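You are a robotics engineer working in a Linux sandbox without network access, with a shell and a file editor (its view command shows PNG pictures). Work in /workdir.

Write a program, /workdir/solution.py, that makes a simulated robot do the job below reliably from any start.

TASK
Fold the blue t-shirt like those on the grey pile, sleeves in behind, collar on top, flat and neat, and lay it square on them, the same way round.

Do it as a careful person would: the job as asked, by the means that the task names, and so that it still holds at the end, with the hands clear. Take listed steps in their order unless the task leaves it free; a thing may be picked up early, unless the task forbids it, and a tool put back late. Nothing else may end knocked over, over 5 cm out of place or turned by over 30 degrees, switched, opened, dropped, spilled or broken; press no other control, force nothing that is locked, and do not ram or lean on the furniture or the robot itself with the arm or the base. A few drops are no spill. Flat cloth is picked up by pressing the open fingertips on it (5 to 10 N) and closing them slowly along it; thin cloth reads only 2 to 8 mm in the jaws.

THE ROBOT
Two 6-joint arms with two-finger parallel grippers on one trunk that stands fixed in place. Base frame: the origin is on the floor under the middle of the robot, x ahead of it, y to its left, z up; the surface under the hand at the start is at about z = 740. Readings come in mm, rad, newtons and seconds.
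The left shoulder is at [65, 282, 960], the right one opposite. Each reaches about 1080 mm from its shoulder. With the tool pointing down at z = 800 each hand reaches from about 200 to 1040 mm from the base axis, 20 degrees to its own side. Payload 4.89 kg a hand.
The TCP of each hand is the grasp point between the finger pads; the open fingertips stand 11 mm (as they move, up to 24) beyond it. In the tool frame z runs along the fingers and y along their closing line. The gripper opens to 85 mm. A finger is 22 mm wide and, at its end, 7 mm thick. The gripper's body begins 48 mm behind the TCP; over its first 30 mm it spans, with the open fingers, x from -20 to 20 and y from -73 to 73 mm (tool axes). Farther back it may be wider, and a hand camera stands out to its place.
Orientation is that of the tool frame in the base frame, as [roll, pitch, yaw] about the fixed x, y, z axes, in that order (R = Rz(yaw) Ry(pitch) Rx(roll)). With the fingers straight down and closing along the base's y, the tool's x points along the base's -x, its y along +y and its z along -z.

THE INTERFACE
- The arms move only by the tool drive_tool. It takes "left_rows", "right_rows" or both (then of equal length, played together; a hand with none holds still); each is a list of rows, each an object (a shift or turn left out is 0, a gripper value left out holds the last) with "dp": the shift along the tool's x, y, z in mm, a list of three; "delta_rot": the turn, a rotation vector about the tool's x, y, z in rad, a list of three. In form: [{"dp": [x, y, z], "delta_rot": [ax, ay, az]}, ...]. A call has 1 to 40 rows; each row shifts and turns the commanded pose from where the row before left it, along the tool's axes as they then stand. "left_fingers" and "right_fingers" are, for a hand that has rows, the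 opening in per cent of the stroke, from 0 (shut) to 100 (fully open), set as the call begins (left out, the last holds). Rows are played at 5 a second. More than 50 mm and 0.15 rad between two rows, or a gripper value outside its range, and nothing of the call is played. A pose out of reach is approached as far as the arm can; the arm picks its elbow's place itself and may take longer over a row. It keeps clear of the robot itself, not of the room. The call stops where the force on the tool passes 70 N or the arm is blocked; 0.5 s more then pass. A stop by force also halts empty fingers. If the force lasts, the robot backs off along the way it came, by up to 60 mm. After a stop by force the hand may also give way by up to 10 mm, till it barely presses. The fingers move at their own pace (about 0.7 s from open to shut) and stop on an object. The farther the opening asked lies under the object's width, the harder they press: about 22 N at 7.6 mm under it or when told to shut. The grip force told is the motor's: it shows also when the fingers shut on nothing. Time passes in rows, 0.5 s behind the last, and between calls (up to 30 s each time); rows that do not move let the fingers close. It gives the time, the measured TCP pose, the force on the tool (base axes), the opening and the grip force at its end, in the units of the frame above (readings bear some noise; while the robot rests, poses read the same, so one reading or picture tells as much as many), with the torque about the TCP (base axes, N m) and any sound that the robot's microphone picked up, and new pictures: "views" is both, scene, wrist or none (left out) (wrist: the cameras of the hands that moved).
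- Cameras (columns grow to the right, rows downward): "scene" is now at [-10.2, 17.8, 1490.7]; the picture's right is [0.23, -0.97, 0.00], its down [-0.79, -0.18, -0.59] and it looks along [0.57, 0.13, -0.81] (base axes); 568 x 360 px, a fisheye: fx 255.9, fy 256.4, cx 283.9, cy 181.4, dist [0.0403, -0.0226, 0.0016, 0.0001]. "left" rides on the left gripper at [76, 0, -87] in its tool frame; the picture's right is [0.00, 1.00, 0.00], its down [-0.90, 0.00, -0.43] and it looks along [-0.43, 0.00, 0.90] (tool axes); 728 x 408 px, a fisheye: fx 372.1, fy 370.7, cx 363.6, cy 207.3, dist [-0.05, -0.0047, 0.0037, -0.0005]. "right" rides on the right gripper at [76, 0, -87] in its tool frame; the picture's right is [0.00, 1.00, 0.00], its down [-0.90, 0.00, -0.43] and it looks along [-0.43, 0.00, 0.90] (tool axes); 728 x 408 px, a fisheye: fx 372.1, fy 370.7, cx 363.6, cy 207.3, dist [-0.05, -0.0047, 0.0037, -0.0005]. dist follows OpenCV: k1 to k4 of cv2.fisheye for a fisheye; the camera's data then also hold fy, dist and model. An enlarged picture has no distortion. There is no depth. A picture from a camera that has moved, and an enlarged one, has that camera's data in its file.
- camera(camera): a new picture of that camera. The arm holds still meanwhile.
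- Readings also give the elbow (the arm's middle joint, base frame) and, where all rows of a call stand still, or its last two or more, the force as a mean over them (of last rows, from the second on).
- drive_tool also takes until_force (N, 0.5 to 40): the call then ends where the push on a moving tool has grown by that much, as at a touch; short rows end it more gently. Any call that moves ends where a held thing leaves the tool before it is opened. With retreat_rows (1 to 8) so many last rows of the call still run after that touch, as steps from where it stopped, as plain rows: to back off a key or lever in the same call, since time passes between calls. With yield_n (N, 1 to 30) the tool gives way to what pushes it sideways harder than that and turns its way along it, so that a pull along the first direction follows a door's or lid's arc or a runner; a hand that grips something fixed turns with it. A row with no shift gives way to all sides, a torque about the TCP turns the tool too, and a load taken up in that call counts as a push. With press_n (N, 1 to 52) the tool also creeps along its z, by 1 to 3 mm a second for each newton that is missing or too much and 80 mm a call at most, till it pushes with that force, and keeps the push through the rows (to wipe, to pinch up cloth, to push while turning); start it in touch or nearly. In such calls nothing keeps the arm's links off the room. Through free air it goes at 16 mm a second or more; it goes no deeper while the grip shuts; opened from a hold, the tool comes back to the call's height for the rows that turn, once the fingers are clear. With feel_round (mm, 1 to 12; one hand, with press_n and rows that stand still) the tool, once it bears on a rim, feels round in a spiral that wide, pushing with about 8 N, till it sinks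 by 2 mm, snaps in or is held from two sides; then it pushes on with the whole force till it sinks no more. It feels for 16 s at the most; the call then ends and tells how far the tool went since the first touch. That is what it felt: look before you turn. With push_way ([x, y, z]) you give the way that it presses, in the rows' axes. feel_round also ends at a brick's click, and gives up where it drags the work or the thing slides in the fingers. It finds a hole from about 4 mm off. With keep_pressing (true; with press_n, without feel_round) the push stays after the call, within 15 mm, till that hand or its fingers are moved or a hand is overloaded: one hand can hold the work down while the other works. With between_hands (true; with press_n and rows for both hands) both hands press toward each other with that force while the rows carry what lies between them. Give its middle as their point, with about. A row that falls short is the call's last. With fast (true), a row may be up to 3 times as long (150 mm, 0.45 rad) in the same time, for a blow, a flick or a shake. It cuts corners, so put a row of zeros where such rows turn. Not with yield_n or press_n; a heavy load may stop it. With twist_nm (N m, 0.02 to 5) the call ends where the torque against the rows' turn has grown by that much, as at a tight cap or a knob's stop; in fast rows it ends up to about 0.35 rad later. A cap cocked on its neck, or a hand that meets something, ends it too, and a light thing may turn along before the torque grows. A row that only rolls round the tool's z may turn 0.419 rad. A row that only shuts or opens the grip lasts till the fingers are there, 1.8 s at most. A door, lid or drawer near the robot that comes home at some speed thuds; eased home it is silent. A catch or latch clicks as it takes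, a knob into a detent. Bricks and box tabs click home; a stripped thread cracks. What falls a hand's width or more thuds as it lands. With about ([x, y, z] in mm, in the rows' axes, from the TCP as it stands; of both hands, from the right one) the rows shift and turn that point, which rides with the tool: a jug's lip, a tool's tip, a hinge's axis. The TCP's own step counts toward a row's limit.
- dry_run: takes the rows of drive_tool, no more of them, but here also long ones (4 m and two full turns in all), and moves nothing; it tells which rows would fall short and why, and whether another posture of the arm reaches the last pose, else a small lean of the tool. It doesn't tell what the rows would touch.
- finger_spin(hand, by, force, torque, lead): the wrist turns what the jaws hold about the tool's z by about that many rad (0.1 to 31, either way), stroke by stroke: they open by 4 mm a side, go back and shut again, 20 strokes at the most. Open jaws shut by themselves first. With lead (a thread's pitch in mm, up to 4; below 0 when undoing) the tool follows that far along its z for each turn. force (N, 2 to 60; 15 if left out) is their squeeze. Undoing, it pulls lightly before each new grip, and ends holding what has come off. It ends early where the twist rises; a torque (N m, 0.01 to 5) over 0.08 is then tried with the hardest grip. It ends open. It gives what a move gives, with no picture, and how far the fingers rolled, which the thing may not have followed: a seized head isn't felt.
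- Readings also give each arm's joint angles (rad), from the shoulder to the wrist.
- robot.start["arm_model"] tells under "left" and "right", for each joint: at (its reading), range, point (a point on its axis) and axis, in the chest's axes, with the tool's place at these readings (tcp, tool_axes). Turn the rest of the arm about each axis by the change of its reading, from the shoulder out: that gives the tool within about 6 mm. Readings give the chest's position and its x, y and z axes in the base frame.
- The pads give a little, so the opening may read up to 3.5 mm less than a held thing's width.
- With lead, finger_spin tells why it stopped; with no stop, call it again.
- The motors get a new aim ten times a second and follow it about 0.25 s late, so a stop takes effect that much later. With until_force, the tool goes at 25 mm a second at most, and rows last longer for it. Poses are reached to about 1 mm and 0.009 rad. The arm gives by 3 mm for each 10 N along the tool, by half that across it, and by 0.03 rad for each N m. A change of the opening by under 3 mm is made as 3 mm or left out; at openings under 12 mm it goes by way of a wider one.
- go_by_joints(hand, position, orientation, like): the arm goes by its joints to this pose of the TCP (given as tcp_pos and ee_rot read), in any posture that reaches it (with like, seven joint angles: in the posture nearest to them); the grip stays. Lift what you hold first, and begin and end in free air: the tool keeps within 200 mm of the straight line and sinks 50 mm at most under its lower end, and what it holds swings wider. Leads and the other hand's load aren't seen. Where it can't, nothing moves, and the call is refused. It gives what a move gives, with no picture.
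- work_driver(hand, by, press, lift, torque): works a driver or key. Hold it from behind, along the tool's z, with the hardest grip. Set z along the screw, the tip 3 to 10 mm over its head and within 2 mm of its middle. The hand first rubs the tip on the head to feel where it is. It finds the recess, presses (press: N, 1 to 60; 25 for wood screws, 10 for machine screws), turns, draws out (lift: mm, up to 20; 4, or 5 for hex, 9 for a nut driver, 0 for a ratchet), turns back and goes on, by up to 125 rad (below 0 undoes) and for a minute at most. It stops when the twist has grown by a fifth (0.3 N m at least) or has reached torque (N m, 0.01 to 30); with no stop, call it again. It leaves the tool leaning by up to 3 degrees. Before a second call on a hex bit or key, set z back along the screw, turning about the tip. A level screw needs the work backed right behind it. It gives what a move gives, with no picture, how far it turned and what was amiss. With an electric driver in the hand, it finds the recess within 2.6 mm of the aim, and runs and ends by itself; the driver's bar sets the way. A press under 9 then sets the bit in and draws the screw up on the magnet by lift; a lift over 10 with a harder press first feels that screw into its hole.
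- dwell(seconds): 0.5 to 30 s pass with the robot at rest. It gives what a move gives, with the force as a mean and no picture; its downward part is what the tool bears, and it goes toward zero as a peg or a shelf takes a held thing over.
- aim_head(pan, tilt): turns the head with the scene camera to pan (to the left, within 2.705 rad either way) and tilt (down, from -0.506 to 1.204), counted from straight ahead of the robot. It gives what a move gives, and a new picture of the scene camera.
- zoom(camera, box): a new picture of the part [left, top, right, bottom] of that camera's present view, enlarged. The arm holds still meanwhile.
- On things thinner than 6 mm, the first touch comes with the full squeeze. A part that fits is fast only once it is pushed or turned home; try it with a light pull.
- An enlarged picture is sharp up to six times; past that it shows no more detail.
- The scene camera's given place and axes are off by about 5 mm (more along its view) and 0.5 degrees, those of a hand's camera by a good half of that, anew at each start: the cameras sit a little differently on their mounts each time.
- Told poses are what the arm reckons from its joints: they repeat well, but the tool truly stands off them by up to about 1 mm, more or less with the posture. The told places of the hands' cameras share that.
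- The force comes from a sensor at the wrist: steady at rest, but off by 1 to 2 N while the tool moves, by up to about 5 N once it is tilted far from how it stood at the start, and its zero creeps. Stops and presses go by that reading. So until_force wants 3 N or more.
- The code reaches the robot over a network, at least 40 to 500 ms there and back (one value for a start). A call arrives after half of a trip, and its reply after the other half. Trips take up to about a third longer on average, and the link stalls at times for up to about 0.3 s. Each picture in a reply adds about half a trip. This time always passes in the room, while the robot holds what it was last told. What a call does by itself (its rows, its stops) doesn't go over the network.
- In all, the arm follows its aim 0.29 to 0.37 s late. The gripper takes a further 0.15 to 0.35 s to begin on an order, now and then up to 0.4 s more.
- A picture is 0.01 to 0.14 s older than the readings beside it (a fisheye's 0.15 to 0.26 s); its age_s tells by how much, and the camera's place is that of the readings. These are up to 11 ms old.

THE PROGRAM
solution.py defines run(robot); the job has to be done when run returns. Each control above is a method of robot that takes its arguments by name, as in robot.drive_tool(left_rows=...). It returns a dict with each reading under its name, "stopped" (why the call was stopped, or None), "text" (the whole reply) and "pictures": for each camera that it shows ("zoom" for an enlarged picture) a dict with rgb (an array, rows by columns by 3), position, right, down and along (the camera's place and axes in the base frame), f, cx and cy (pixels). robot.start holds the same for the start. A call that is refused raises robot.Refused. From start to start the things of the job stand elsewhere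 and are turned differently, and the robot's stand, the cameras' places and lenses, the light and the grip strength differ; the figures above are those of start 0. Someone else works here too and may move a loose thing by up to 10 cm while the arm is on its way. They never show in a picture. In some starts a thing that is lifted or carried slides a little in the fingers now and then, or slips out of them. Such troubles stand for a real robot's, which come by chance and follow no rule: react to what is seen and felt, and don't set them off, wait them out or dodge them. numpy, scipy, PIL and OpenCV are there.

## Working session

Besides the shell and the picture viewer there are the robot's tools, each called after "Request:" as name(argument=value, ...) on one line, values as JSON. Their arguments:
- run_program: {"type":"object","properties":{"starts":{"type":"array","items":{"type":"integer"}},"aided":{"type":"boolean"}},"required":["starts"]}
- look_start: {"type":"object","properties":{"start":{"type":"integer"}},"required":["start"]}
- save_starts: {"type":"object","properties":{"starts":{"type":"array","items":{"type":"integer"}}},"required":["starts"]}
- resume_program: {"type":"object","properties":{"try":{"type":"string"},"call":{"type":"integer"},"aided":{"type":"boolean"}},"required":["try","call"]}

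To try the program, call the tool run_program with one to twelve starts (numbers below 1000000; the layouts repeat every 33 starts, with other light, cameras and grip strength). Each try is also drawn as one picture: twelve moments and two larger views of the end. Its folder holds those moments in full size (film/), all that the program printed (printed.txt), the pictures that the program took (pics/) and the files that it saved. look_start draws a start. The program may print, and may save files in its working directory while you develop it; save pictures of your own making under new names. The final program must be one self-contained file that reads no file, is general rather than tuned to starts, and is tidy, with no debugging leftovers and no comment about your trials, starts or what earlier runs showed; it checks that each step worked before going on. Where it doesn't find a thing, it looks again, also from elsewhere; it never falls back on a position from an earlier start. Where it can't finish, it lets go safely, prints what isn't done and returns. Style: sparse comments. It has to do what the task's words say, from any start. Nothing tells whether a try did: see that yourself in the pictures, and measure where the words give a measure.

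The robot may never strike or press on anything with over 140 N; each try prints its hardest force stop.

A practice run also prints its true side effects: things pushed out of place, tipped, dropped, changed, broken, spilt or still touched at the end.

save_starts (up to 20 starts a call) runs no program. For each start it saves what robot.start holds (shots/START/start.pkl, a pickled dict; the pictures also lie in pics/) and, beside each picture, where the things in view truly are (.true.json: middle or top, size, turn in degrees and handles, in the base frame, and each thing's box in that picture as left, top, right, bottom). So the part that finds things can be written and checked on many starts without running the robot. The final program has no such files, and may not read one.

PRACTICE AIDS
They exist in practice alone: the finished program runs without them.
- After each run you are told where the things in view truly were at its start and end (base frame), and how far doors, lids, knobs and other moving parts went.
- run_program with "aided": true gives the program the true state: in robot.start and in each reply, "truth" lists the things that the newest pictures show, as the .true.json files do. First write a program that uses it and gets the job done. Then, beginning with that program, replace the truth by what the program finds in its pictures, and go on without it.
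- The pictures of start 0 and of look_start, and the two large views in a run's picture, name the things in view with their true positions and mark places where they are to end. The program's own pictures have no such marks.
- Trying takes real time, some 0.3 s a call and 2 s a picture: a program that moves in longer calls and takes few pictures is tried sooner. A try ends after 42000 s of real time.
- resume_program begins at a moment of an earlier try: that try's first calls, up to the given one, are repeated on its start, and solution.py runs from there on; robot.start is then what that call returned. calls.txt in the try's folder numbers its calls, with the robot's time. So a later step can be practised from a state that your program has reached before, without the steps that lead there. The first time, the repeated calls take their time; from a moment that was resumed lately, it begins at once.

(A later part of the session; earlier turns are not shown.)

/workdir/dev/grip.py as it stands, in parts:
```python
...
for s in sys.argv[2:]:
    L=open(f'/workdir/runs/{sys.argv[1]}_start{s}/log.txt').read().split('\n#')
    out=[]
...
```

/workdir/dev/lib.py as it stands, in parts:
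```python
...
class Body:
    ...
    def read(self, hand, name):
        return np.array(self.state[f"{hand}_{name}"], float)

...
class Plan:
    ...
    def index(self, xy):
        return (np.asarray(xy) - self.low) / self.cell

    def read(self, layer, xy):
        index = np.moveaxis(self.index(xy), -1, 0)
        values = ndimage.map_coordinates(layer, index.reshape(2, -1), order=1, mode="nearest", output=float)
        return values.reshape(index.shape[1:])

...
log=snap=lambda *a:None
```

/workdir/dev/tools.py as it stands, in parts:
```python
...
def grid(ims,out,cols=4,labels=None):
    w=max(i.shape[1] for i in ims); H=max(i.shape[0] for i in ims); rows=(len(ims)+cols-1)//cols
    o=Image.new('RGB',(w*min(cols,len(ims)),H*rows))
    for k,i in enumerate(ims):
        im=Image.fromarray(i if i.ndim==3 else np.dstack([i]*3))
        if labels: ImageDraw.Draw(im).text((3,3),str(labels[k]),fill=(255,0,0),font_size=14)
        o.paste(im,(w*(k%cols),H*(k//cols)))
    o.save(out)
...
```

```bash
cd /workdir/dev; cat seq.py lg.sh; for s in 0 1 2 4 5 6 8 9 13 14 16 30; do echo "== $s: $(grep -v '^#\|^    \(left\|right\|T\|!\)' ../runs/023_start$s/log.txt | awk '/SNAP.*look/{printf " |%s", $2} /merit/{printf " m%s/%s",$2,$4} /seam/{printf " s%s",$2} /^   side/{printf " S%s%s",$2,substr($4,1,1)} /^   tuck/{printf " TUCK"} /^   carry/{printf " CARRY"} /AGAIN/{printf " AGAIN(%s %s)",$3,$4} /REDO/{printf " REDO(%s %s)",$3,$4} /OUT OF/{printf " OOR"} /push/{printf " push"}')"; done
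```

```text
"""seq.py run starts... [-s scale] : rows of the snapshots"""
import sys; from tools import *
A=sys.argv[1:]; sc=0.4; first=1
if '-s' in A: i=A.index('-s'); sc=float(A[i+1]); del A[i:i+2]
if '-f' in A: i=A.index('-f'); first=int(A[i+1]); del A[i:i+2]
run=A[0]; rows=[]
for s in A[1:]:
    fs=sorted(glob.glob(f'/workdir/runs/{run}_start{s}/v[0-9][0-9].png')); fs=fs[first-1:] if first>0 else fs[first:]
    ims=[Image.open(f) for f in fs]; ims=[i.resize((int(i.width*sc),int(i.height*sc)),Image.LANCZOS) for i in ims]
    r=Image.new('RGB',(sum(i.width+3 for i in ims),max(i.height for i in ims))); x=0
    for i,f in zip(ims,fs): r.paste(i,(x,0)); ImageDraw.Draw(r).text((x+2,1),f'{s}:{f[-6:-4]}',fill=(255,0,0),font_size=12); x+=i.width+3
    rows.append(r)
o=Image.new('RGB',(max(r.width for r in rows),sum(r.height+2 for r in rows))); y=0
for r in rows: o.paste(r,(0,y)); y+=r.height+2
o.save('/workdir/pics/a.png'); print(o.size)
#!/bin/sh
r=$1; shift
for s in "$@"; do echo == $s; grep -v '^#\|^    left\|^    right\|^    T\|^    !\|^V \|^SNAP.*fit' /workdir/runs/${r}_start$s/log.txt | sed 's/array//g; s/  */ /g' | cut -c1-150; done
== 0:  |1 |2 m0.29/52 |3 m0.22/87 |4 m0.62/209 s2.39 S-1F |5 m0.48/266 s2.37 S1F |6 m0.51/298 s2.03 S-1F |7 m0.55/287 s2.12 S1F |8 m0.49/242 s1.47 S-1F |9 m0.53/249 s1.35 TUCK |10 CARRY |11 push CARRY |13 REDO(size is) push push push |15 m0.29/115 |16 m0.29/88 |17 m0.25/135 |18 m0.28/121 |19
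== 1:  |1 |2 m0.29/57 |3 m0.27/92 |4 m0.18/141 |5 m0.42/281 s0.3 S-1T |6 m0.65/295 s2.34 S-1F |7 m0.48/298 s1.77 S1F |8 m0.62/253 s1.68 TUCK |9 CARRY |10 push CARRY |12 push push push push
== 2:  |1 push |2 m0.29/53 |3 m0.27/118 |4 m0.28/156 |5 m0.41/302 s2.13 S1F |6 m0.63/303 s2.25 S-1F |7 m0.54/309 s2.14 S1F |8 m0.56/256 s2.12 TUCK |9 CARRY |10 push CARRY |12 push
== 4:  |1 |2 m0.3/61 AGAIN(in row) |3 m0.27/86 |4 m0.26/107 |5 m0.47/203 s0.3 S1T |6 m0.42/181 s2.16 S-1F |7 m0.42/218 s1.91 |8 m0.43/260 s2.1 S-1F |9 m0.53/293 s1.91 S1F |10 m0.7/319 s1.97 S-1F |11 m0.52/319 s1.99 S1F |12 m0.65/277 s1.65 TUCK |13 CARRY |14 REDO(size is) |16 m0.39/112 |17 m0.26/123 |18
== 5:  |1 |2 m0.31/59 |3 m0.33/102 |4 m0.25/237 |5 m0.31/246 s0.31 S-1T |6 m0.35/224 s0.86 |7 m0.29/225 AGAIN(shirt is) |8 m0.29/225 |9 m0.29/222 AGAIN(shirt is) |10 m0.3/222 |11 m0.29/221 |12 m0.35/227 s0.5 AGAIN(shirt is) |13 m0.36/227 s0.51 |14 m0.31/228 s0.31 S1T AGAIN(shirt is) |15 m0.31/228 |16 m0.4/242 s0.26 AGAIN(shirt is) |17
== 6:  |1 |2 m0.28/54 |3 m0.28/106 |4 m0.28/154 |5 m0.43/300 s2.29 S1F |6 m0.65/307 s2.58 S-1F |7 m0.53/260 s1.82 TUCK |8 CARRY |9 push CARRY |11 REDO(size is) push |13 m0.36/113 |14 m0.4/80 |15 m0.23/131 |16 m0.28/147 |17 m0.24/142 |18 m0.29/109 |19
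== 8:  |1 |2 m0.32/54 |3 m0.32/88 |4 m0.56/218 s2.29 S-1F |5 m0.51/283 s2.53 S1F |6 m0.6/301 s2.43 S-1F |7 m0.63/298 s2.3 S1F |8 m0.55/257 s2.1 TUCK |9 CARRY |10 REDO(collar does) |12 m0.37/91 |13 m0.36/101 |14 m0.26/202 |15 m0.28/275 AGAIN(shirt slipped) |16 m0.29/53 |17 m0.33/123 |18
== 9:  |1 push push |2 m0.26/74 |3 m0.25/96 |4 m0.27/171 |5 m0.46/296 s0.29 S-1T |6 m0.53/277 s1.73 S-1F |7 m0.53/298 s2.03 S1F |8 m0.63/288 s2.02 S-1F |9 m0.55/304 s2.11 S1F |10 m0.57/251 s1.91 S-1F |11 m0.37/263 s0.39 |12 m0.31/282 s0.33
== 13:  |1 |2 m0.31/59 |3 m0.26/83 |4 m0.57/215 s2.51 S-1F |5 m0.53/289 s2.58 S1F |6 m0.58/309 s2.14 S-1F |7 m0.73/301 s2.23 S1F |8 m0.59/267 s2.42 S-1F |9 m0.73/267 s1.83 TUCK |10 CARRY |11 REDO(size is) |13 m0.32/104 |14 m0.29/88 |15 m0.29/147 |16 m0.25/157 AGAIN(shirt is) |17 m0.25/158 AGAIN(shirt slipped) |18
== 14:  |1 |2 m0.31/54 |3 m0.29/91 |4 m0.2/117 |5 m0.3/109 AGAIN(shirt slipped) |6 m0.23/101 |7 m0.25/127 |8 m0.59/203 s2.27 S-1F |9 m0.51/238 s2.03 S-1F |10 m0.54/250 s2.06 S1F |11 m0.53/290 s2.03 S-1F |12 m0.74/306 s2.13 S1F |13 m0.59/266 s2.27 TUCK |14 CARRY |15 push CARRY |17 REDO(size is) push push
== 16:  |1 |2 m0.32/56 |3 m0.27/107 |4 m0.26/114 |5 m0.31/125 |6 m0.26/188 |7 m0.31/257 s0.57 S1T |8 m0.36/190 s2.09 S1F |9 m0.56/285 s1.77 S-1F |10 m0.64/287 s2.17 S1F |11 m0.61/300 s2.2 S-1F |12 m0.66/293 s2.11 S1F |13 m0.59/297 s2.22 S-1F |14 m0.64/293 s2.19 S1F |15 m0.57/299 s2.28 S-1F |16 m0.65/291 s2.15 S1F |17
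== 30:  |1 |2 m0.27/62 |3 m0.26/120 |4 m0.25/136 AGAIN(shirt is) |5 m0.23/136 AGAIN(shirt slipped) |6 m0.23/135 |7 m0.19/110 AGAIN(in row) |8 m0.21/110 |9 m0.19/88 |10 m0.55/203 s0.41 S1T S1T |11 m0.46/282 s0.88 S1T |12 m0.57/292 s0.26 S1T |13 m0.51/293 s1.84 S1F |14 m0.68/258 s2.32 TUCK |15
```

```bash
cd /workdir/dev; rm -f ../pics/a.png; python seq.py 023 0 1 2 6 8 13 -s 0.36 -f 4
```

```text
(2025, 763)
```

View /workdir/pics/a.png

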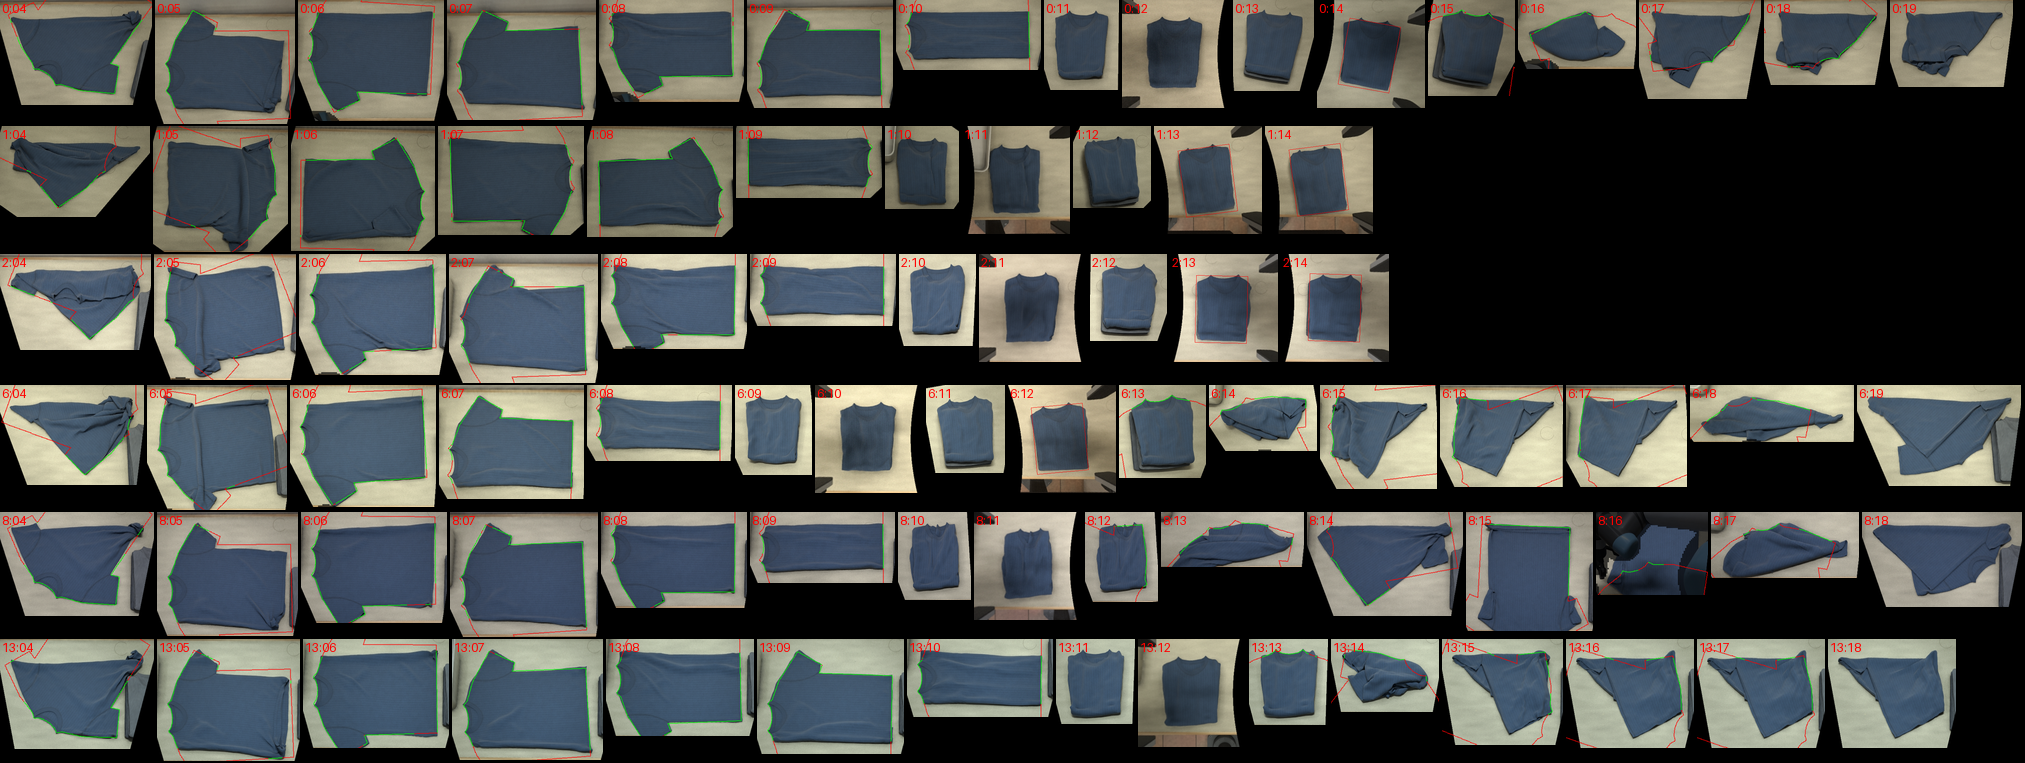

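```bash
cd /workdir/dev; for s in 0 1 2 4 6 8 13 14 30; do echo "== $s"; grep 'folded\|PLACED\|held\|HOME\|carry' ../runs/023_start$s/log.txt | sed 's/  */ /g' | cut -c1-135; done; cat > tops.py <<'EOF'
"""tops.py run starts : the wrist views of the packets"""
import sys,re; from tools import *
A=sys.argv[1:]; run=A[0]; ims=[]; names=[]
for s in A[1:]:
    d=f'/workdir/runs/{run}_start{s}'
    for k in re.findall(r'SNAP (\d+) top',open(d+'/log.txt').read()):
        ims.append(np.array(Image.open(f'{d}/v{int(k):02d}.png'))[25:275,45:255]); names.append(f'{s}:{k}')
grid(ims,'/workdir/pics/a.png',8,names)
EOF
rm -f ../pics/a.png; python tops.py 023 0 1 2 4 6 8 13 14
```

```text
== 0
 folded [520. 96.] [-0. 1.] size 256 675 ext 262 679 fill 0.948 notch 18 peaks [ 85. -64.]
 carry [451. 59.] [587. 60.] [554. 180.] [1. 0.] 250 [0. 0.] [-0.2 -0. ] [ 0. -0.] [0.2 0.2] [ 0. -0.] [0.2 0.2]
 held 6.8 7.2
 folded [564. 181.] [ 1. -0.03] size 285 386 ext 302 391 fill 0.882 notch 17 peaks [ 68. -81.]
 carry [402. 255.] [397. 113.] [ 534. -161.] [ 0.98 -0.18] 250 [-0. -0.1] [0. 0.1] [ 0.4 -0.2] [0. 0.1] [ 0.1 -0.1] [0. 0.1]
 held 8.7 8.0
 folded [ 548. -165.] [ 0.99 -0.17] size 288 375 ext 322 378 fill 0.857 notch 16 peaks [ 78. -65.]
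END the shirt could not be folded neatly
HOME True [8.43 0.44]
== 1
 folded [ 518. -354.] [ 0. -1.] size 257 679 ext 273 683 fill 0.922 notch 18 peaks [ 77. -74.]
 carry [ 580. -319.] [ 460. -319.] [471. -80.] [1. 0.] 150 [0. 0.] [0.4 0. ] [0. 0.] [0.2 0.4] [0. 0.] [-0.1 0.4]
 held 7.2 7.2
 folded [475. -76.] [1. 0.02] size 263 374 ext 279 374 fill 0.898 notch 18 peaks [ 73. -67.]
 carry [315. -20.] [ 317. -140.] [ 467. -397.] [0.99 0.13] 250 [ 0. -0.1] [-0. 0.] [ 0.8 -0. ] [-0. 0.] [-0.1 -0.1] [-0.1 -0. ]
 held 7.9 6.8
 folded [ 481. -392.] [0.99 0.13] size 271 370 ext 288 366 fill 0.91 notch 10 peaks [ 84. -55.]
PLACED edges [ 6. -4. 7. -13.] ang 0.3
HOME False [-45.23 501.49]
 folded [ 467. -394.] [0.99 0.14] size 271 370 ext 288 363 fill 0.914 notch 8 peaks [ 85. -59.]
== 2
 folded [570. 174.] [0. 1.] size 259 687 ext 276 690 fill 0.913 notch 18 peaks [ 75. -85.]
 carry [497. 144.] [637. 143.] [561. 140.] [1. 0.] 250 [0. 0.] [-0.2 0. ] [0. 0.] [0.2 0.2] [0. 0.] [0.2 0.2]
 held 7.3 8.4
 folded [567. 142.] [ 1. -0.02] size 280 376 ext 300 382 fill 0.872 notch 17 peaks [ 70. -75.]
 carry [409. 222.] [405. 73.] [ 566. -231.] [ 1. -0.02] 250 [0. 0.] [0. 0.1] [ 0.6 -0. ] [0. 0.1] [0. 0.] [0. 0.1]
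 held 9.2 7.7
 folded [ 574. -243.] [ 1. -0.03] size 283 362 ext 298 366 fill 0.891 notch 22 peaks [ 76. -77.]
PLACED edges [ -5. 17. 5. -11.] ang -0.3
HOME True [3.96 4.11]
 folded [ 571. -277.] [ 1. -0.04] size 282 361 ext 300 365 fill 0.887 notch 21 peaks [ 71. -79.]
== 4
 ! stopped in row 11 (left hand): the held thing left the tool; the commanded pose is now the measured one
AGAIN stopped in row 11 (left hand): the held thing left the tool; the commanded pose is now the measured one
 folded [619. 143.] [ 0.02 -1. ] size 271 697 ext 284 709 fill 0.923 notch 18 peaks [ 88. -69.]
 carry [687. 170.] [551. 167.] [584. 280.] [ 0. -1.] 250 [-0.1 -0. ] [0.2 0. ] [-0.1 -0.1] [ 0.2 -0. ] [-0.1 0. ] [0.2 0.2]
 held 6.5 8.4
 folded [586. 282.] [-0.03 -1. ] size 295 361 ext 323 363 fill 0.856 notch 16 peaks [ 73. -74.]
END the shirt could not be folded neatly
HOME True [0. 0.]
== 6
 folded [533. 203.] [0.02 1. ] size 263 681 ext 288 681 fill 0.9 notch 14 peaks [ 79. -67.]
 carry [462. 171.] [598. 168.] [565. 240.] [1. 0.] 250 [0. 0.] [-0.2 0. ] [0. 0.] [0.4 0.2] [0. 0.] [0.2 0.2]
 held 7.0 7.0
 folded [573. 242.] [ 1. -0.01] size 282 372 ext 304 379 fill 0.877 notch 20 peaks [ 76. -72.]
 carry [416. 321.] [414. 169.] [490. -94.] [1. 0.09] 250 [-0. -0.1] [0. 0.] [ 0. -0.1] [-0. 0.] [ 0. -0.1] [-0. 0.]
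 held 8.9 7.8
 folded [ 498. -101.] [1. 0.08] size 286 361 ext 310 370 fill 0.862 notch 19 peaks [ 83. -56.]
END the shirt could not be folded neatly
HOME True [11.56 14.51]
== 8
 folded [629. 120.] [-0.02 1. ] size 249 678 ext 258 680 fill 0.937 notch 18 peaks [ 78. -71.]
 carry [571. 84.] [690. 86.] [551. 200.] [1. 0.] 150 [0. 0.] [-0.4 -0. ] [0. 0.] [0.3 0.4] [0. 0.] [0.3 0.4]
 held 6.8 8.4
 folded [555. 209.] [1. 0.07] size 265 377 ext 281 375 fill 0.89 notch 4 peaks [ 23. -89.]
END the shirt could not be folded neatly
HOME True [0. 0.]
== 13
 folded [679. 80.] [0.03 1. ] size 276 689 ext 295 692 fill 0.911 notch 15 peaks [ 79. -69.]
 carry [597. 54.] [759. 49.] [687. 200.] [1. 0.] 150 [0. 0.] [-0.2 0. ] [0.2 0. ] [0.7 0.2] [0. 0.] [0.2 0.2]
 held 7.1 6.4
 folded [691. 205.] [1. 0.02] size 303 378 ext 323 381 fill 0.876 notch 17 peaks [ 69. -82.]
END the shirt could not be folded neatly
HOME True [0. 0.]
== 14
 ! stopped in row 8 (left hand): the held thing left the tool; the commanded pose is now the measured one
 folded [631. 208.] [0.01 1. ] size 249 681 ext 263 686 fill 0.919 notch 16 peaks [ 96. -56.]
 carry [564. 175.] [700. 174.] [554. 160.] [1. 0.] 150 [ 0.1 -0. ] [-0.1 0. ] [ 0. -0.1] [0.3 0.1] [ 0. -0.1] [0.1 0.1]
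 held 6.1 12.5
 folded [550. 152.] [ 1. -0.05] size 265 380 ext 297 378 fill 0.852 notch 13 peaks [ 75. -52.]
 carry [392. 226.] [385. 87.] [ 547. -173.] [0.99 0.11] 250 [-0. -0.1] [0. 0.1] [ 0.2 -0.1] [-0. 0.1] [ 0.1 -0.1] [-0. 0.1]
 held 6.4 10.4
 folded [ 558. -173.] [0.99 0.11] size 282 373 ext 311 373 fill 0.856 notch 17 peaks [ 64. -56.]
END the shirt could not be folded neatly
HOME True [12.59 3.73]
== 30
 folded [723. 283.] [ 0.02 -1. ] size 265 689 ext 278 698 fill 0.915 notch 19 peaks [ 67. -82.]
HOME True [0. 0.]
```

View /workdir/pics/a.png

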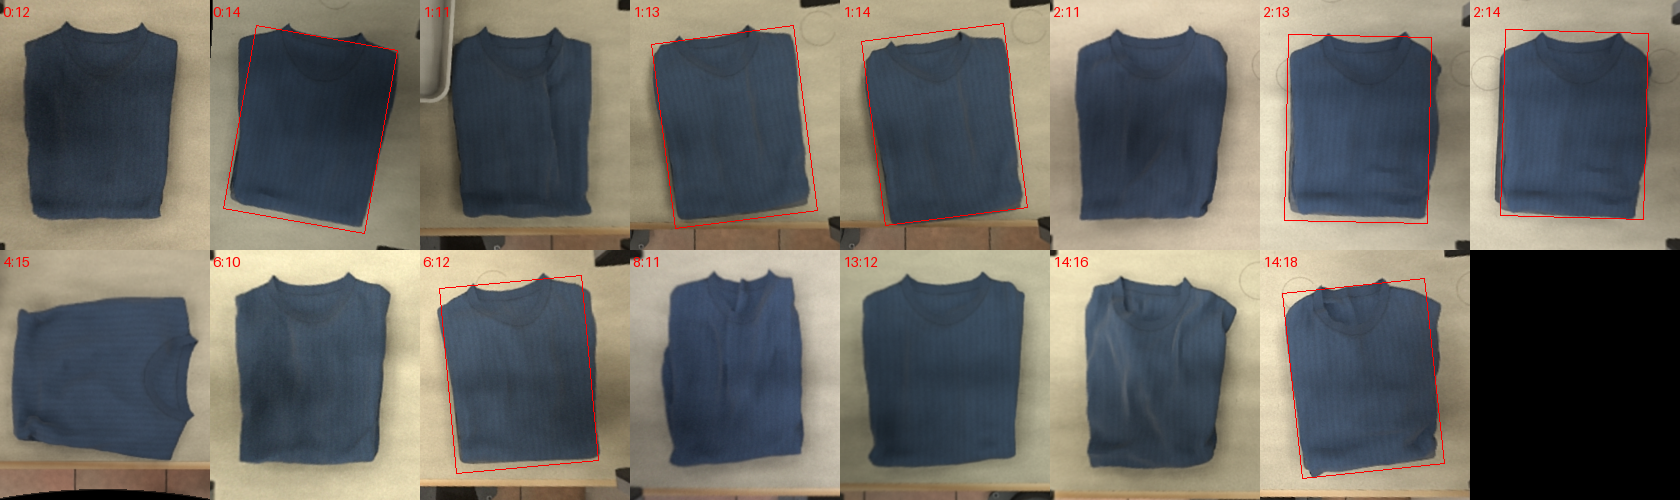

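```bash
cd /workdir/dev; cat > cor.py <<'EOF'
"""cor.py run starts: true corners in the folded shirt's frame at each 'folded' line"""
import sys,re,ast,numpy as np
for s in sys.argv[2:]:
    T=None; print('==',s)
    for l in open(f'/workdir/runs/{sys.argv[1]}_start{s}/log.txt'):
        if l.startswith('    T '): T=np.array(ast.literal_eval(l[6:l.index(' neck')]))[:,:2]; N=np.array(ast.literal_eval(l[l.index('neck')+5:l.index(' open')]))[:2]; top=l.split()[-1]
        m=re.match(r'   folded \[(.*?)\] \[(.*?)\] size (\d+) (\d+) ext (\d+)',l)
        if m:
            c=np.array(m[2].split(),float); a=np.array([-c[1],c[0]]); q=np.c_[(T-N)@a,-(T-N)@c].round().astype(int)
            print(m[3],m[4],'ext',m[5],'hem',q[:2].tolist(),'sep',q[1,0]-q[0,0],'sleeves',q[2:].tolist(),'top',top)
EOF
python cor.py 023 0 1 2 4 6 8 13 14; for s in 0 1 2 6 8 13 14; do grep -A2 '^   tuck' ../runs/023_start$s/log.txt | head -1;  grep 'widths' ../runs/023_start$s/log.txt | grep -B1 -A1 -m1 'widths -1.*False' | head -0; awk '/^   tuck/{f=1} f&&/widths/{print; n++} n==2{exit}' ../runs/023_start$s/log.txt; done
```

```text
== 0
256 675 ext 262 hem [[42, 669], [-64, 665]] sep -106 sleeves [[66, 121], [-76, 131]] top 768.0
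285 386 ext 302 hem [[73, 94], [-35, 103]] sep -108 sleeves [[45, 102], [-31, 110]] top 782.0
288 375 ext 322 hem [[35, 63], [-51, 80]] sep -86 sleeves [[29, 97], [-5, 75]] top 817.0
== 1
257 679 ext 273 hem [[60, 674], [-54, 658]] sep -114 sleeves [[64, 124], [-74, 131]] top 768.0
263 374 ext 279 hem [[91, 81], [-65, 74]] sep -156 sleeves [[17, 124], [-32, 99]] top 782.0
271 370 ext 288 hem [[56, 66], [-42, 48]] sep -98 sleeves [[-9, 92], [-37, 101]] top 817.0
271 370 ext 288 hem [[57, 65], [-42, 47]] sep -99 sleeves [[-8, 92], [-36, 100]] top 817.0
== 2
259 687 ext 276 hem [[63, 671], [-65, 668]] sep -128 sleeves [[87, 126], [-50, 127]] top 772.0
280 376 ext 300 hem [[79, 74], [-80, 73]] sep -159 sleeves [[24, 86], [-45, 105]] top 780.0
283 362 ext 298 hem [[41, 66], [-58, 41]] sep -99 sleeves [[-15, 59], [-15, 101]] top 824.0
282 361 ext 300 hem [[43, 67], [-57, 42]] sep -100 sleeves [[-13, 59], [-13, 102]] top 824.0
== 4
271 697 ext 284 hem [[24, 673], [-81, 665]] sep -105 sleeves [[46, 121], [-88, 129]] top 766.0
295 361 ext 323 hem [[77, 46], [-86, 53]] sep -163 sleeves [[-2, 96], [5, 70]] top 780.0
== 6
263 681 ext 288 hem [[46, 665], [-53, 658]] sep -99 sleeves [[44, 105], [-63, 113]] top 773.0
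282 372 ext 304 hem [[77, 65], [-82, 67]] sep -159 sleeves [[-3, 75], [6, 113]] top 787.0
286 361 ext 310 hem [[18, 63], [-65, 63]] sep -83 sleeves [[-6, 72], [3, 111]] top 822.0
== 8
249 678 ext 258 hem [[14, 670], [-35, 675]] sep -49 sleeves [[85, 133], [-74, 117]] top 767.0
265 377 ext 281 hem [[66, 85], [-61, 49]] sep -127 sleeves [[9, 119], [-36, 91]] top 780.0
== 13
276 689 ext 295 hem [[51, 672], [-62, 661]] sep -113 sleeves [[62, 111], [-50, 126]] top 769.0
303 378 ext 323 hem [[99, 65], [-53, 45]] sep -152 sleeves [[16, 85], [32, 109]] top 786.0
== 14
249 681 ext 263 hem [[-35, 635], [-79, 659]] sep -44 sleeves [[48, 128], [-100, 107]] top 782.0
265 380 ext 297 hem [[-23, 126], [-89, 78]] sep -66 sleeves [[-3, 90], [-45, 91]] top 790.0
282 373 ext 311 hem [[12, 109], [-87, 48]] sep -99 sleeves [[-34, 64], [-18, 88]] top 824.0
   tuck [644.24 391.12] [ 657.96 -219.21] ('left', 'right') 0
   widths 1 [151 148 147 145 144 143 143 143 142 142 142 142 141 140 141 141] False
   widths -1 [112 113 113 112 111 112 113 114 114 113 114 115 116 117 119 120] False
   tuck [ 657.22 -643.15] [649.05 -30.24] ('right', 'left') 0
   widths 1 [146 141 141 141 137 136 136 136 132 131 135 140 141 140 138 136] False
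   widths -1 [126 124 123 119 120 118 118 120 120 119 121 123 126 126 130 130] False
   tuck [439.59 466.08] [ 440.19 -149.85] ('left', 'right') 0
   widths 1 [133 127 124 123 121 119 115 115 117 117 119 124 127 130 130 128] False
   widths -1 [141 139 137 134 131 131 131 134 139 140 139 138 137 137 138 138] False
   tuck [669.22 496.55] [ 658.56 -118.79] ('left', 'right') 0
   widths 1 [138 133 127 121 119 117 116 114 112 113 113 115 117 118 118 118] False
   widths -1 [149 148 147 147 144 145 144 144 144 145 145 147 148 150 152 154] False
   tuck [492.65 410.05] [ 497.48 -202.29] ('left', 'right') 0
   widths 1 [115 117 117 117 119 121 123 123 122 122 120 120 120 121 123 125] False
   widths -1 [139 139 137 134 131 131 131 130 130 128 126 126 124 122 119 125] False
   tuck [809.73 376.75] [ 797.51 -249.22] ('left', 'right') 0
   widths 1 [152 149 144 141 139 138 137 136 134 131 127 123 124 124 126 126] False
   widths -1 [142 141 141 139 137 138 138 140 141 143 147 149 150 150 150 148] False
   tuck [496.04 497.79] [ 497.27 -124.53] ('left', 'right') 0
   widths 1 [139 138 136 134 132 129 128 127 126 125 124 120 123 125 125 120] False
   widths -1 [123 120 121 120 117 119 121 121 120 126 129 130 130 131 130 129] False
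```

```bash
cd /workdir/dev; rm -f ../pics/a.png; python seq.py 023 4 5 9 14 16 30 -s 0.34 -f 3
```

```text
(2121, 686)
```

View /workdir/pics/a.png

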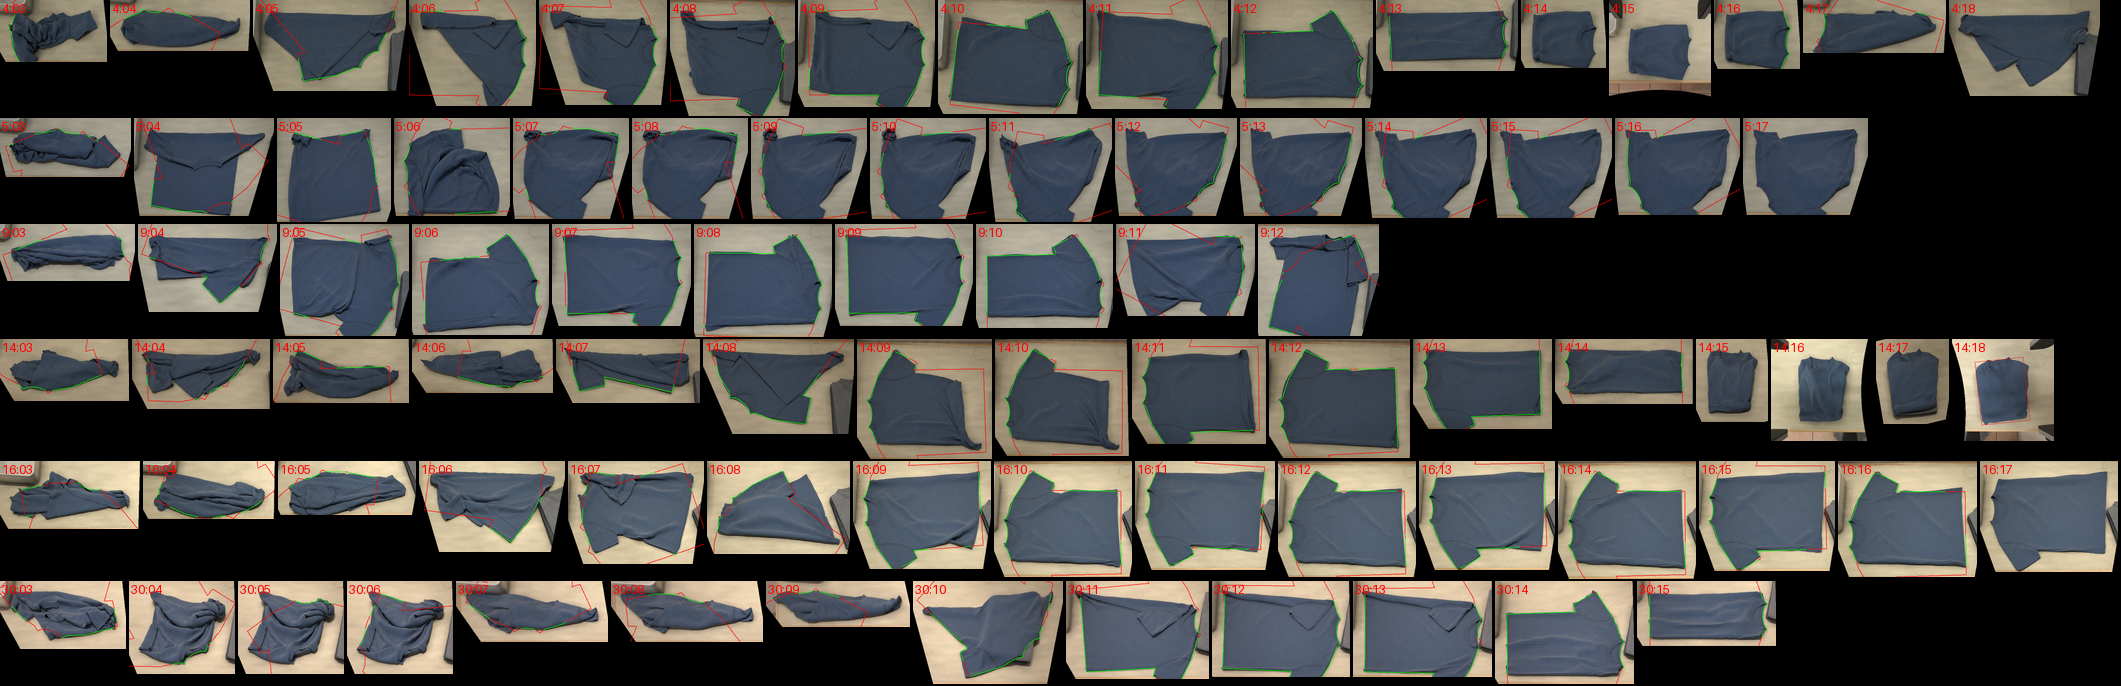

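```bash
cd /workdir/dev; sh lg.sh 023 16 | grep -v 'reg\|tip\|seam' | sed -n '/SNAP 9/,/SNAP 13/p' | cut -c1-130; sh lg.sh 023 9 | grep -v 'reg\|seam' | sed -n '/SNAP 7/,$p' | cut -c1-130
```

```text
SNAP 9 look error [-7.25 11.75]
 merit 0.56 area 285
 widths 1 [177 178 179 180 181 180 180 179 179 181 183 184 185 184 182 187] False
 widths -1 [277 334 344 0 346 326 298 245 241 235 224 224 235 248 258 243] False
 side -1 flip False top left going -1.0 [[75.0, 185.0], [668.0, 212.0]]
 lay -1.0 4 [473.98 424.55] [ 446.98 -168.45] back 595 lean 1.3 1.2 1.3 1.2 0.0 0.0 0.0 0.0
 lay -1.0 4 [473.98 424.55] [ 446.98 -168.45] back 595 lean 1.3 1.2 1.3 1.2 0.0 0.0 0.0 0.0
 span 608
 lay -1.0 15 [503.98 421.63] [ 476.98 -185.52] back 565 lean 1.2 1.2 1.2 1.2 0.0 0.0 0.0 0.0
SNAP 10 look error [8.72 2.83]
 merit 0.64 area 287
 widths 1 [261 322 364 364 342 316 296 241 252 254 252 249 247 249 251 253] False
 widths -1 [166 167 167 169 172 174 174 174 176 178 183 183 185 191 193 200] False
 side 1 flip False top left going 1.0 [[75.0, 185.0], [668.0, 212.0]]
 lay 1.0 2 [928.98 404.68] [ 955.98 -188.57] back 625 lean 0.0 0.0 0.0 0.0 0.0 0.0 0.0 0.2
 lay 1.0 2 [928.98 404.68] [ 955.98 -188.57] back 625 lean 0.0 0.0 0.0 0.0 0.0 0.0 0.0 0.2
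 span 625
 lay 1.0 14 [962.73 400.56] [ 952.23 -224.45] back 625 lean 0.0 0.0 0.0 0.0 0.0 0.0 0.0 0.2
SNAP 11 look error [3.39 6.79]
 merit 0.61 area 300
 widths 1 [183 182 183 183 185 187 188 189 190 191 195 201 208 212 213 212] False
 widths -1 [273 333 363 363 343 319 289 243 247 250 250 246 250 255 259 260] False
 side -1 flip False top left going -1.0 [[73.0, 185.0], [668.0, 212.0]]
 lay -1.0 4 [473.98 425.64] [ 446.98 -169.53] back 595 lean 1.4 1.2 1.4 1.2 0.0 0.0 0.0 0.0
 lay -1.0 4 [473.98 425.64] [ 446.98 -169.53] back 595 lean 1.4 1.2 1.4 1.2 0.0 0.0 0.0 0.0
 span 606
 lay -1.0 15 [503.98 420.5 ] [ 476.98 -184.4 ] back 565 lean 1.2 1.2 1.2 1.2 0.0 0.0 0.0 0.0
SNAP 12 look error [11.68 2.55]
 merit 0.66 area 293
 widths 1 [271 328 366 368 343 321 300 248 251 251 248 251 254 256 257 259] False
 widths -1 [166 169 172 172 173 173 174 181 183 189 193 194 194 194 195 198] False
 side 1 flip False top left going 1.0 [[73.0, 185.0], [668.0, 212.0]]
 lay 1.0 2 [928.98 405.32] [ 955.98 -189.21] back 625 lean 0.0 0.0 0.0 0.0 0.0 0.0 0.0 0.2
 lay 1.0 2 [928.98 405.32] [ 955.98 -189.21] back 625 lean 0.0 0.0 0.0 0.0 0.0 0.0 0.0 0.2
 span 623
 lay 1.0 10 [928.98 409.28] [ 955.98 -213.17] back 625 lean 0.0 0.0 0.0 0.0 0.0 0.0 0.0 0.2
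SNAP 13 look error [5.5 5.76]
SNAP 7 look error [-11.9 6.3]
 merit 0.53 area 298
 widths 1 [276 320 0 0 0 314 304 240 231 239 243 244 246 248 249 251] False
 widths -1 [178 177 179 184 188 191 194 195 195 200 204 209 212 212 217 219] False
 side 1 flip False top right going -1.0 [[75.0, 185.0], [668.0, 212.0]]
 lay -1.0 -10 [455.78 407.77] [ 482.78 -185.34] back 565 lean 1.0 1.3 1.0 1.3 0.0 0.0 0.0 0.0
 tip [0.5 6.58]
 lay -1.0 -10 [455.78 407.77] [ 482.78 -185.34] back 565 lean 1.0 1.3 1.0 1.3 0.0 0.0 0.0 0.0
 span 623
 lay -1.0 -5 [455.78 422.43] [ 482.78 -199.99] back 565 lean 1.0 1.3 1.0 1.3 0.0 0.0 0.0 0.0
SNAP 8 look error [7.82 8.46]
 merit 0.63 area 288
 widths 1 [158 159 162 165 165 167 170 173 176 177 178 179 186 198 210 216] False
 widths -1 [264 325 363 365 345 317 295 244 249 255 256 256 255 254 253 252] False
 side -1 flip False top right going 1.0 [[76.0, 185.0], [668.0, 212.0]]
 lay 1.0 -16 [919.78 407.19] [ 892.78 -184.76] back 625 lean 0.0 0.0 0.0 0.0 0.0 0.0 0.0 0.0
 tip [-3.32 7.44]
 lay 1.0 -16 [919.78 407.19] [ 892.78 -184.76] back 625 lean 0.0 0.0 0.0 0.0 0.0 0.0 0.0 0.0
 span 609
 lay 1.0 -15 [919.78 415.35] [ 892.78 -192.92] back 625 lean 0.0 0.0 0.0 0.0 0.0 0.0 0.0 0.0
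SNAP 9 look error [-4.27 8.34]
 merit 0.55 area 304
 widths 1 [270 323 0 0 0 318 303 251 252 252 251 250 248 247 246 253] True
 widths -1 [186 187 186 191 195 199 198 195 198 201 204 204 201 205 210 214] False
 side 1 flip False top right going -1.0 [[61.0, 145.0], [668.0, 145.0]]
 lay -1.0 -14 [492.78 406.95] [ 492.78 -204.52] back 585 lean 1.2 1.3 1.2 1.3 0.0 0.0 0.0 0.0
 lay -1.0 -13 [492.78 409.4 ] [ 492.78 -206.97] back 585 lean 1.2 1.3 1.2 1.3 0.0 0.0 0.0 0.0
SNAP 10 look error [ 1.99 12.17]
 merit 0.57 area 251
 widths 1 [117 115 114 112 110 107 107 107 108 112 114 114 113 111 109 109] False
 widths -1 [268 316 361 366 356 327 302 249 246 248 252 254 254 253 249 244] True
 side -1 flip False top right going 1.0 [[58.0, 145.0], [670.0, 145.0]]
 lay 1.0 -16 [852.78 408.89] [ 852.78 -206.45] back 585 lean 0.0 0.0 0.0 0.0 0.0 0.0 0.0 0.0
 lay 1.0 -16 [852.78 412.35] [ 852.78 -209.92] back 585 lean 0.0 0.0 0.0 0.0 0.0 0.0 0.0 0.0
SNAP 11 look error [-12.23 12.28]
 merit 0.37 area 263
 widths 1 [ 0 131 131 119 102 121 185 241 259 294 292 267 243 208 167 116] False
 widths -1 [272 331 355 354 342 323 300 276 250 228 203 179 160 139 118 97] False
 lay 1 -14 [968.78 341.22] [ 968.78 -258.78] back 690 lean 0.0 0.0 0.0 0.0 0.0 0.0 0.0 0.2
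 tip [-22.56 13.24]
 tip [-2.01 1.89]
 lay 1 -14 [968.78 341.22] [ 968.78 -258.78] back 690 lean 0.0 0.0 0.0 0.0 0.0 0.0 0.0 0.2
 span 469
 lay 1 -12 [968.78 235.53] [ 968.78 -233.1 ] back 690 lean 0.0 0.0 0.0 0.0 0.0 0.0 0.2 0.2
SNAP 12 look error [-12.23 12.28]
 merit 0.31 area 282
 widths 1 [290 334 359 360 346 332 315 290 265 139 75 19 0 0 0 0] False
 widths -1 [273 338 369 362 343 322 302 0 0 0 0 41 79 0 0 0] True
 lay 1 -7 [986.77 370.68] [ 950.79 -228.24] back 690 lean 0.0 0.0 0.0 0.0 0.3 0.0 0.4 0.0
 tip [9.39 6.04]
 tip [ 1.78 -1.13]
 lay 1 -4 [956.77 370.68] [ 920.79 -228.24] back 689 lean 0.0 0.0 0.0 0.0 0.3 0.0 0.4 0.0
 span 526
 lay 1 -14 [968.78 274.27] [ 968.78 -251.84] back 690 lean 0.2 0.0 0.2 0.0 0.3 0.0 0.4 0.1
END Hopeless('the blue shirt or the table was not found')
```

```bash
cd /workdir/dev; cat > pick.py <<'EOF'
"""pick.py run S:K... [-s scale] [-c cols]"""
import sys; from tools import *
A=sys.argv[1:]; sc=1; cols=4
for f in ('-s','-c'):
    if f in A:
        i=A.index(f); v=float(A[i+1]); del A[i:i+2]
        if f=='-s': sc=v
        else: cols=int(v)
ims=[Image.open(f'/workdir/runs/{A[0]}_start{a.split(":")[0]}/v{int(a.split(":")[1]):02d}.png') for a in A[1:]]
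ims=[i.resize((int(i.width*sc),int(i.height*sc)),Image.LANCZOS) for i in ims]; W=max(i.width for i in ims); H=max(i.height for i in ims)
o=Image.new('RGB',(W*min(cols,len(ims)),H*((len(ims)-1)//cols+1)))
for k,(i,a) in enumerate(zip(ims,A[1:])): o.paste(i,(W*(k%cols),H*(k//cols))); ImageDraw.Draw(o).text((W*(k%cols)+2,H*(k//cols)),a,fill=(255,0,0),font_size=14)
o.save('/workdir/pics/a.png'); print(o.size)
EOF
rm -f ../pics/a.png; python pick.py 023 16:10 16:11 9:7 9:8 9:10 9:11 0:6 0:7
```

```text
(1656, 688)
```

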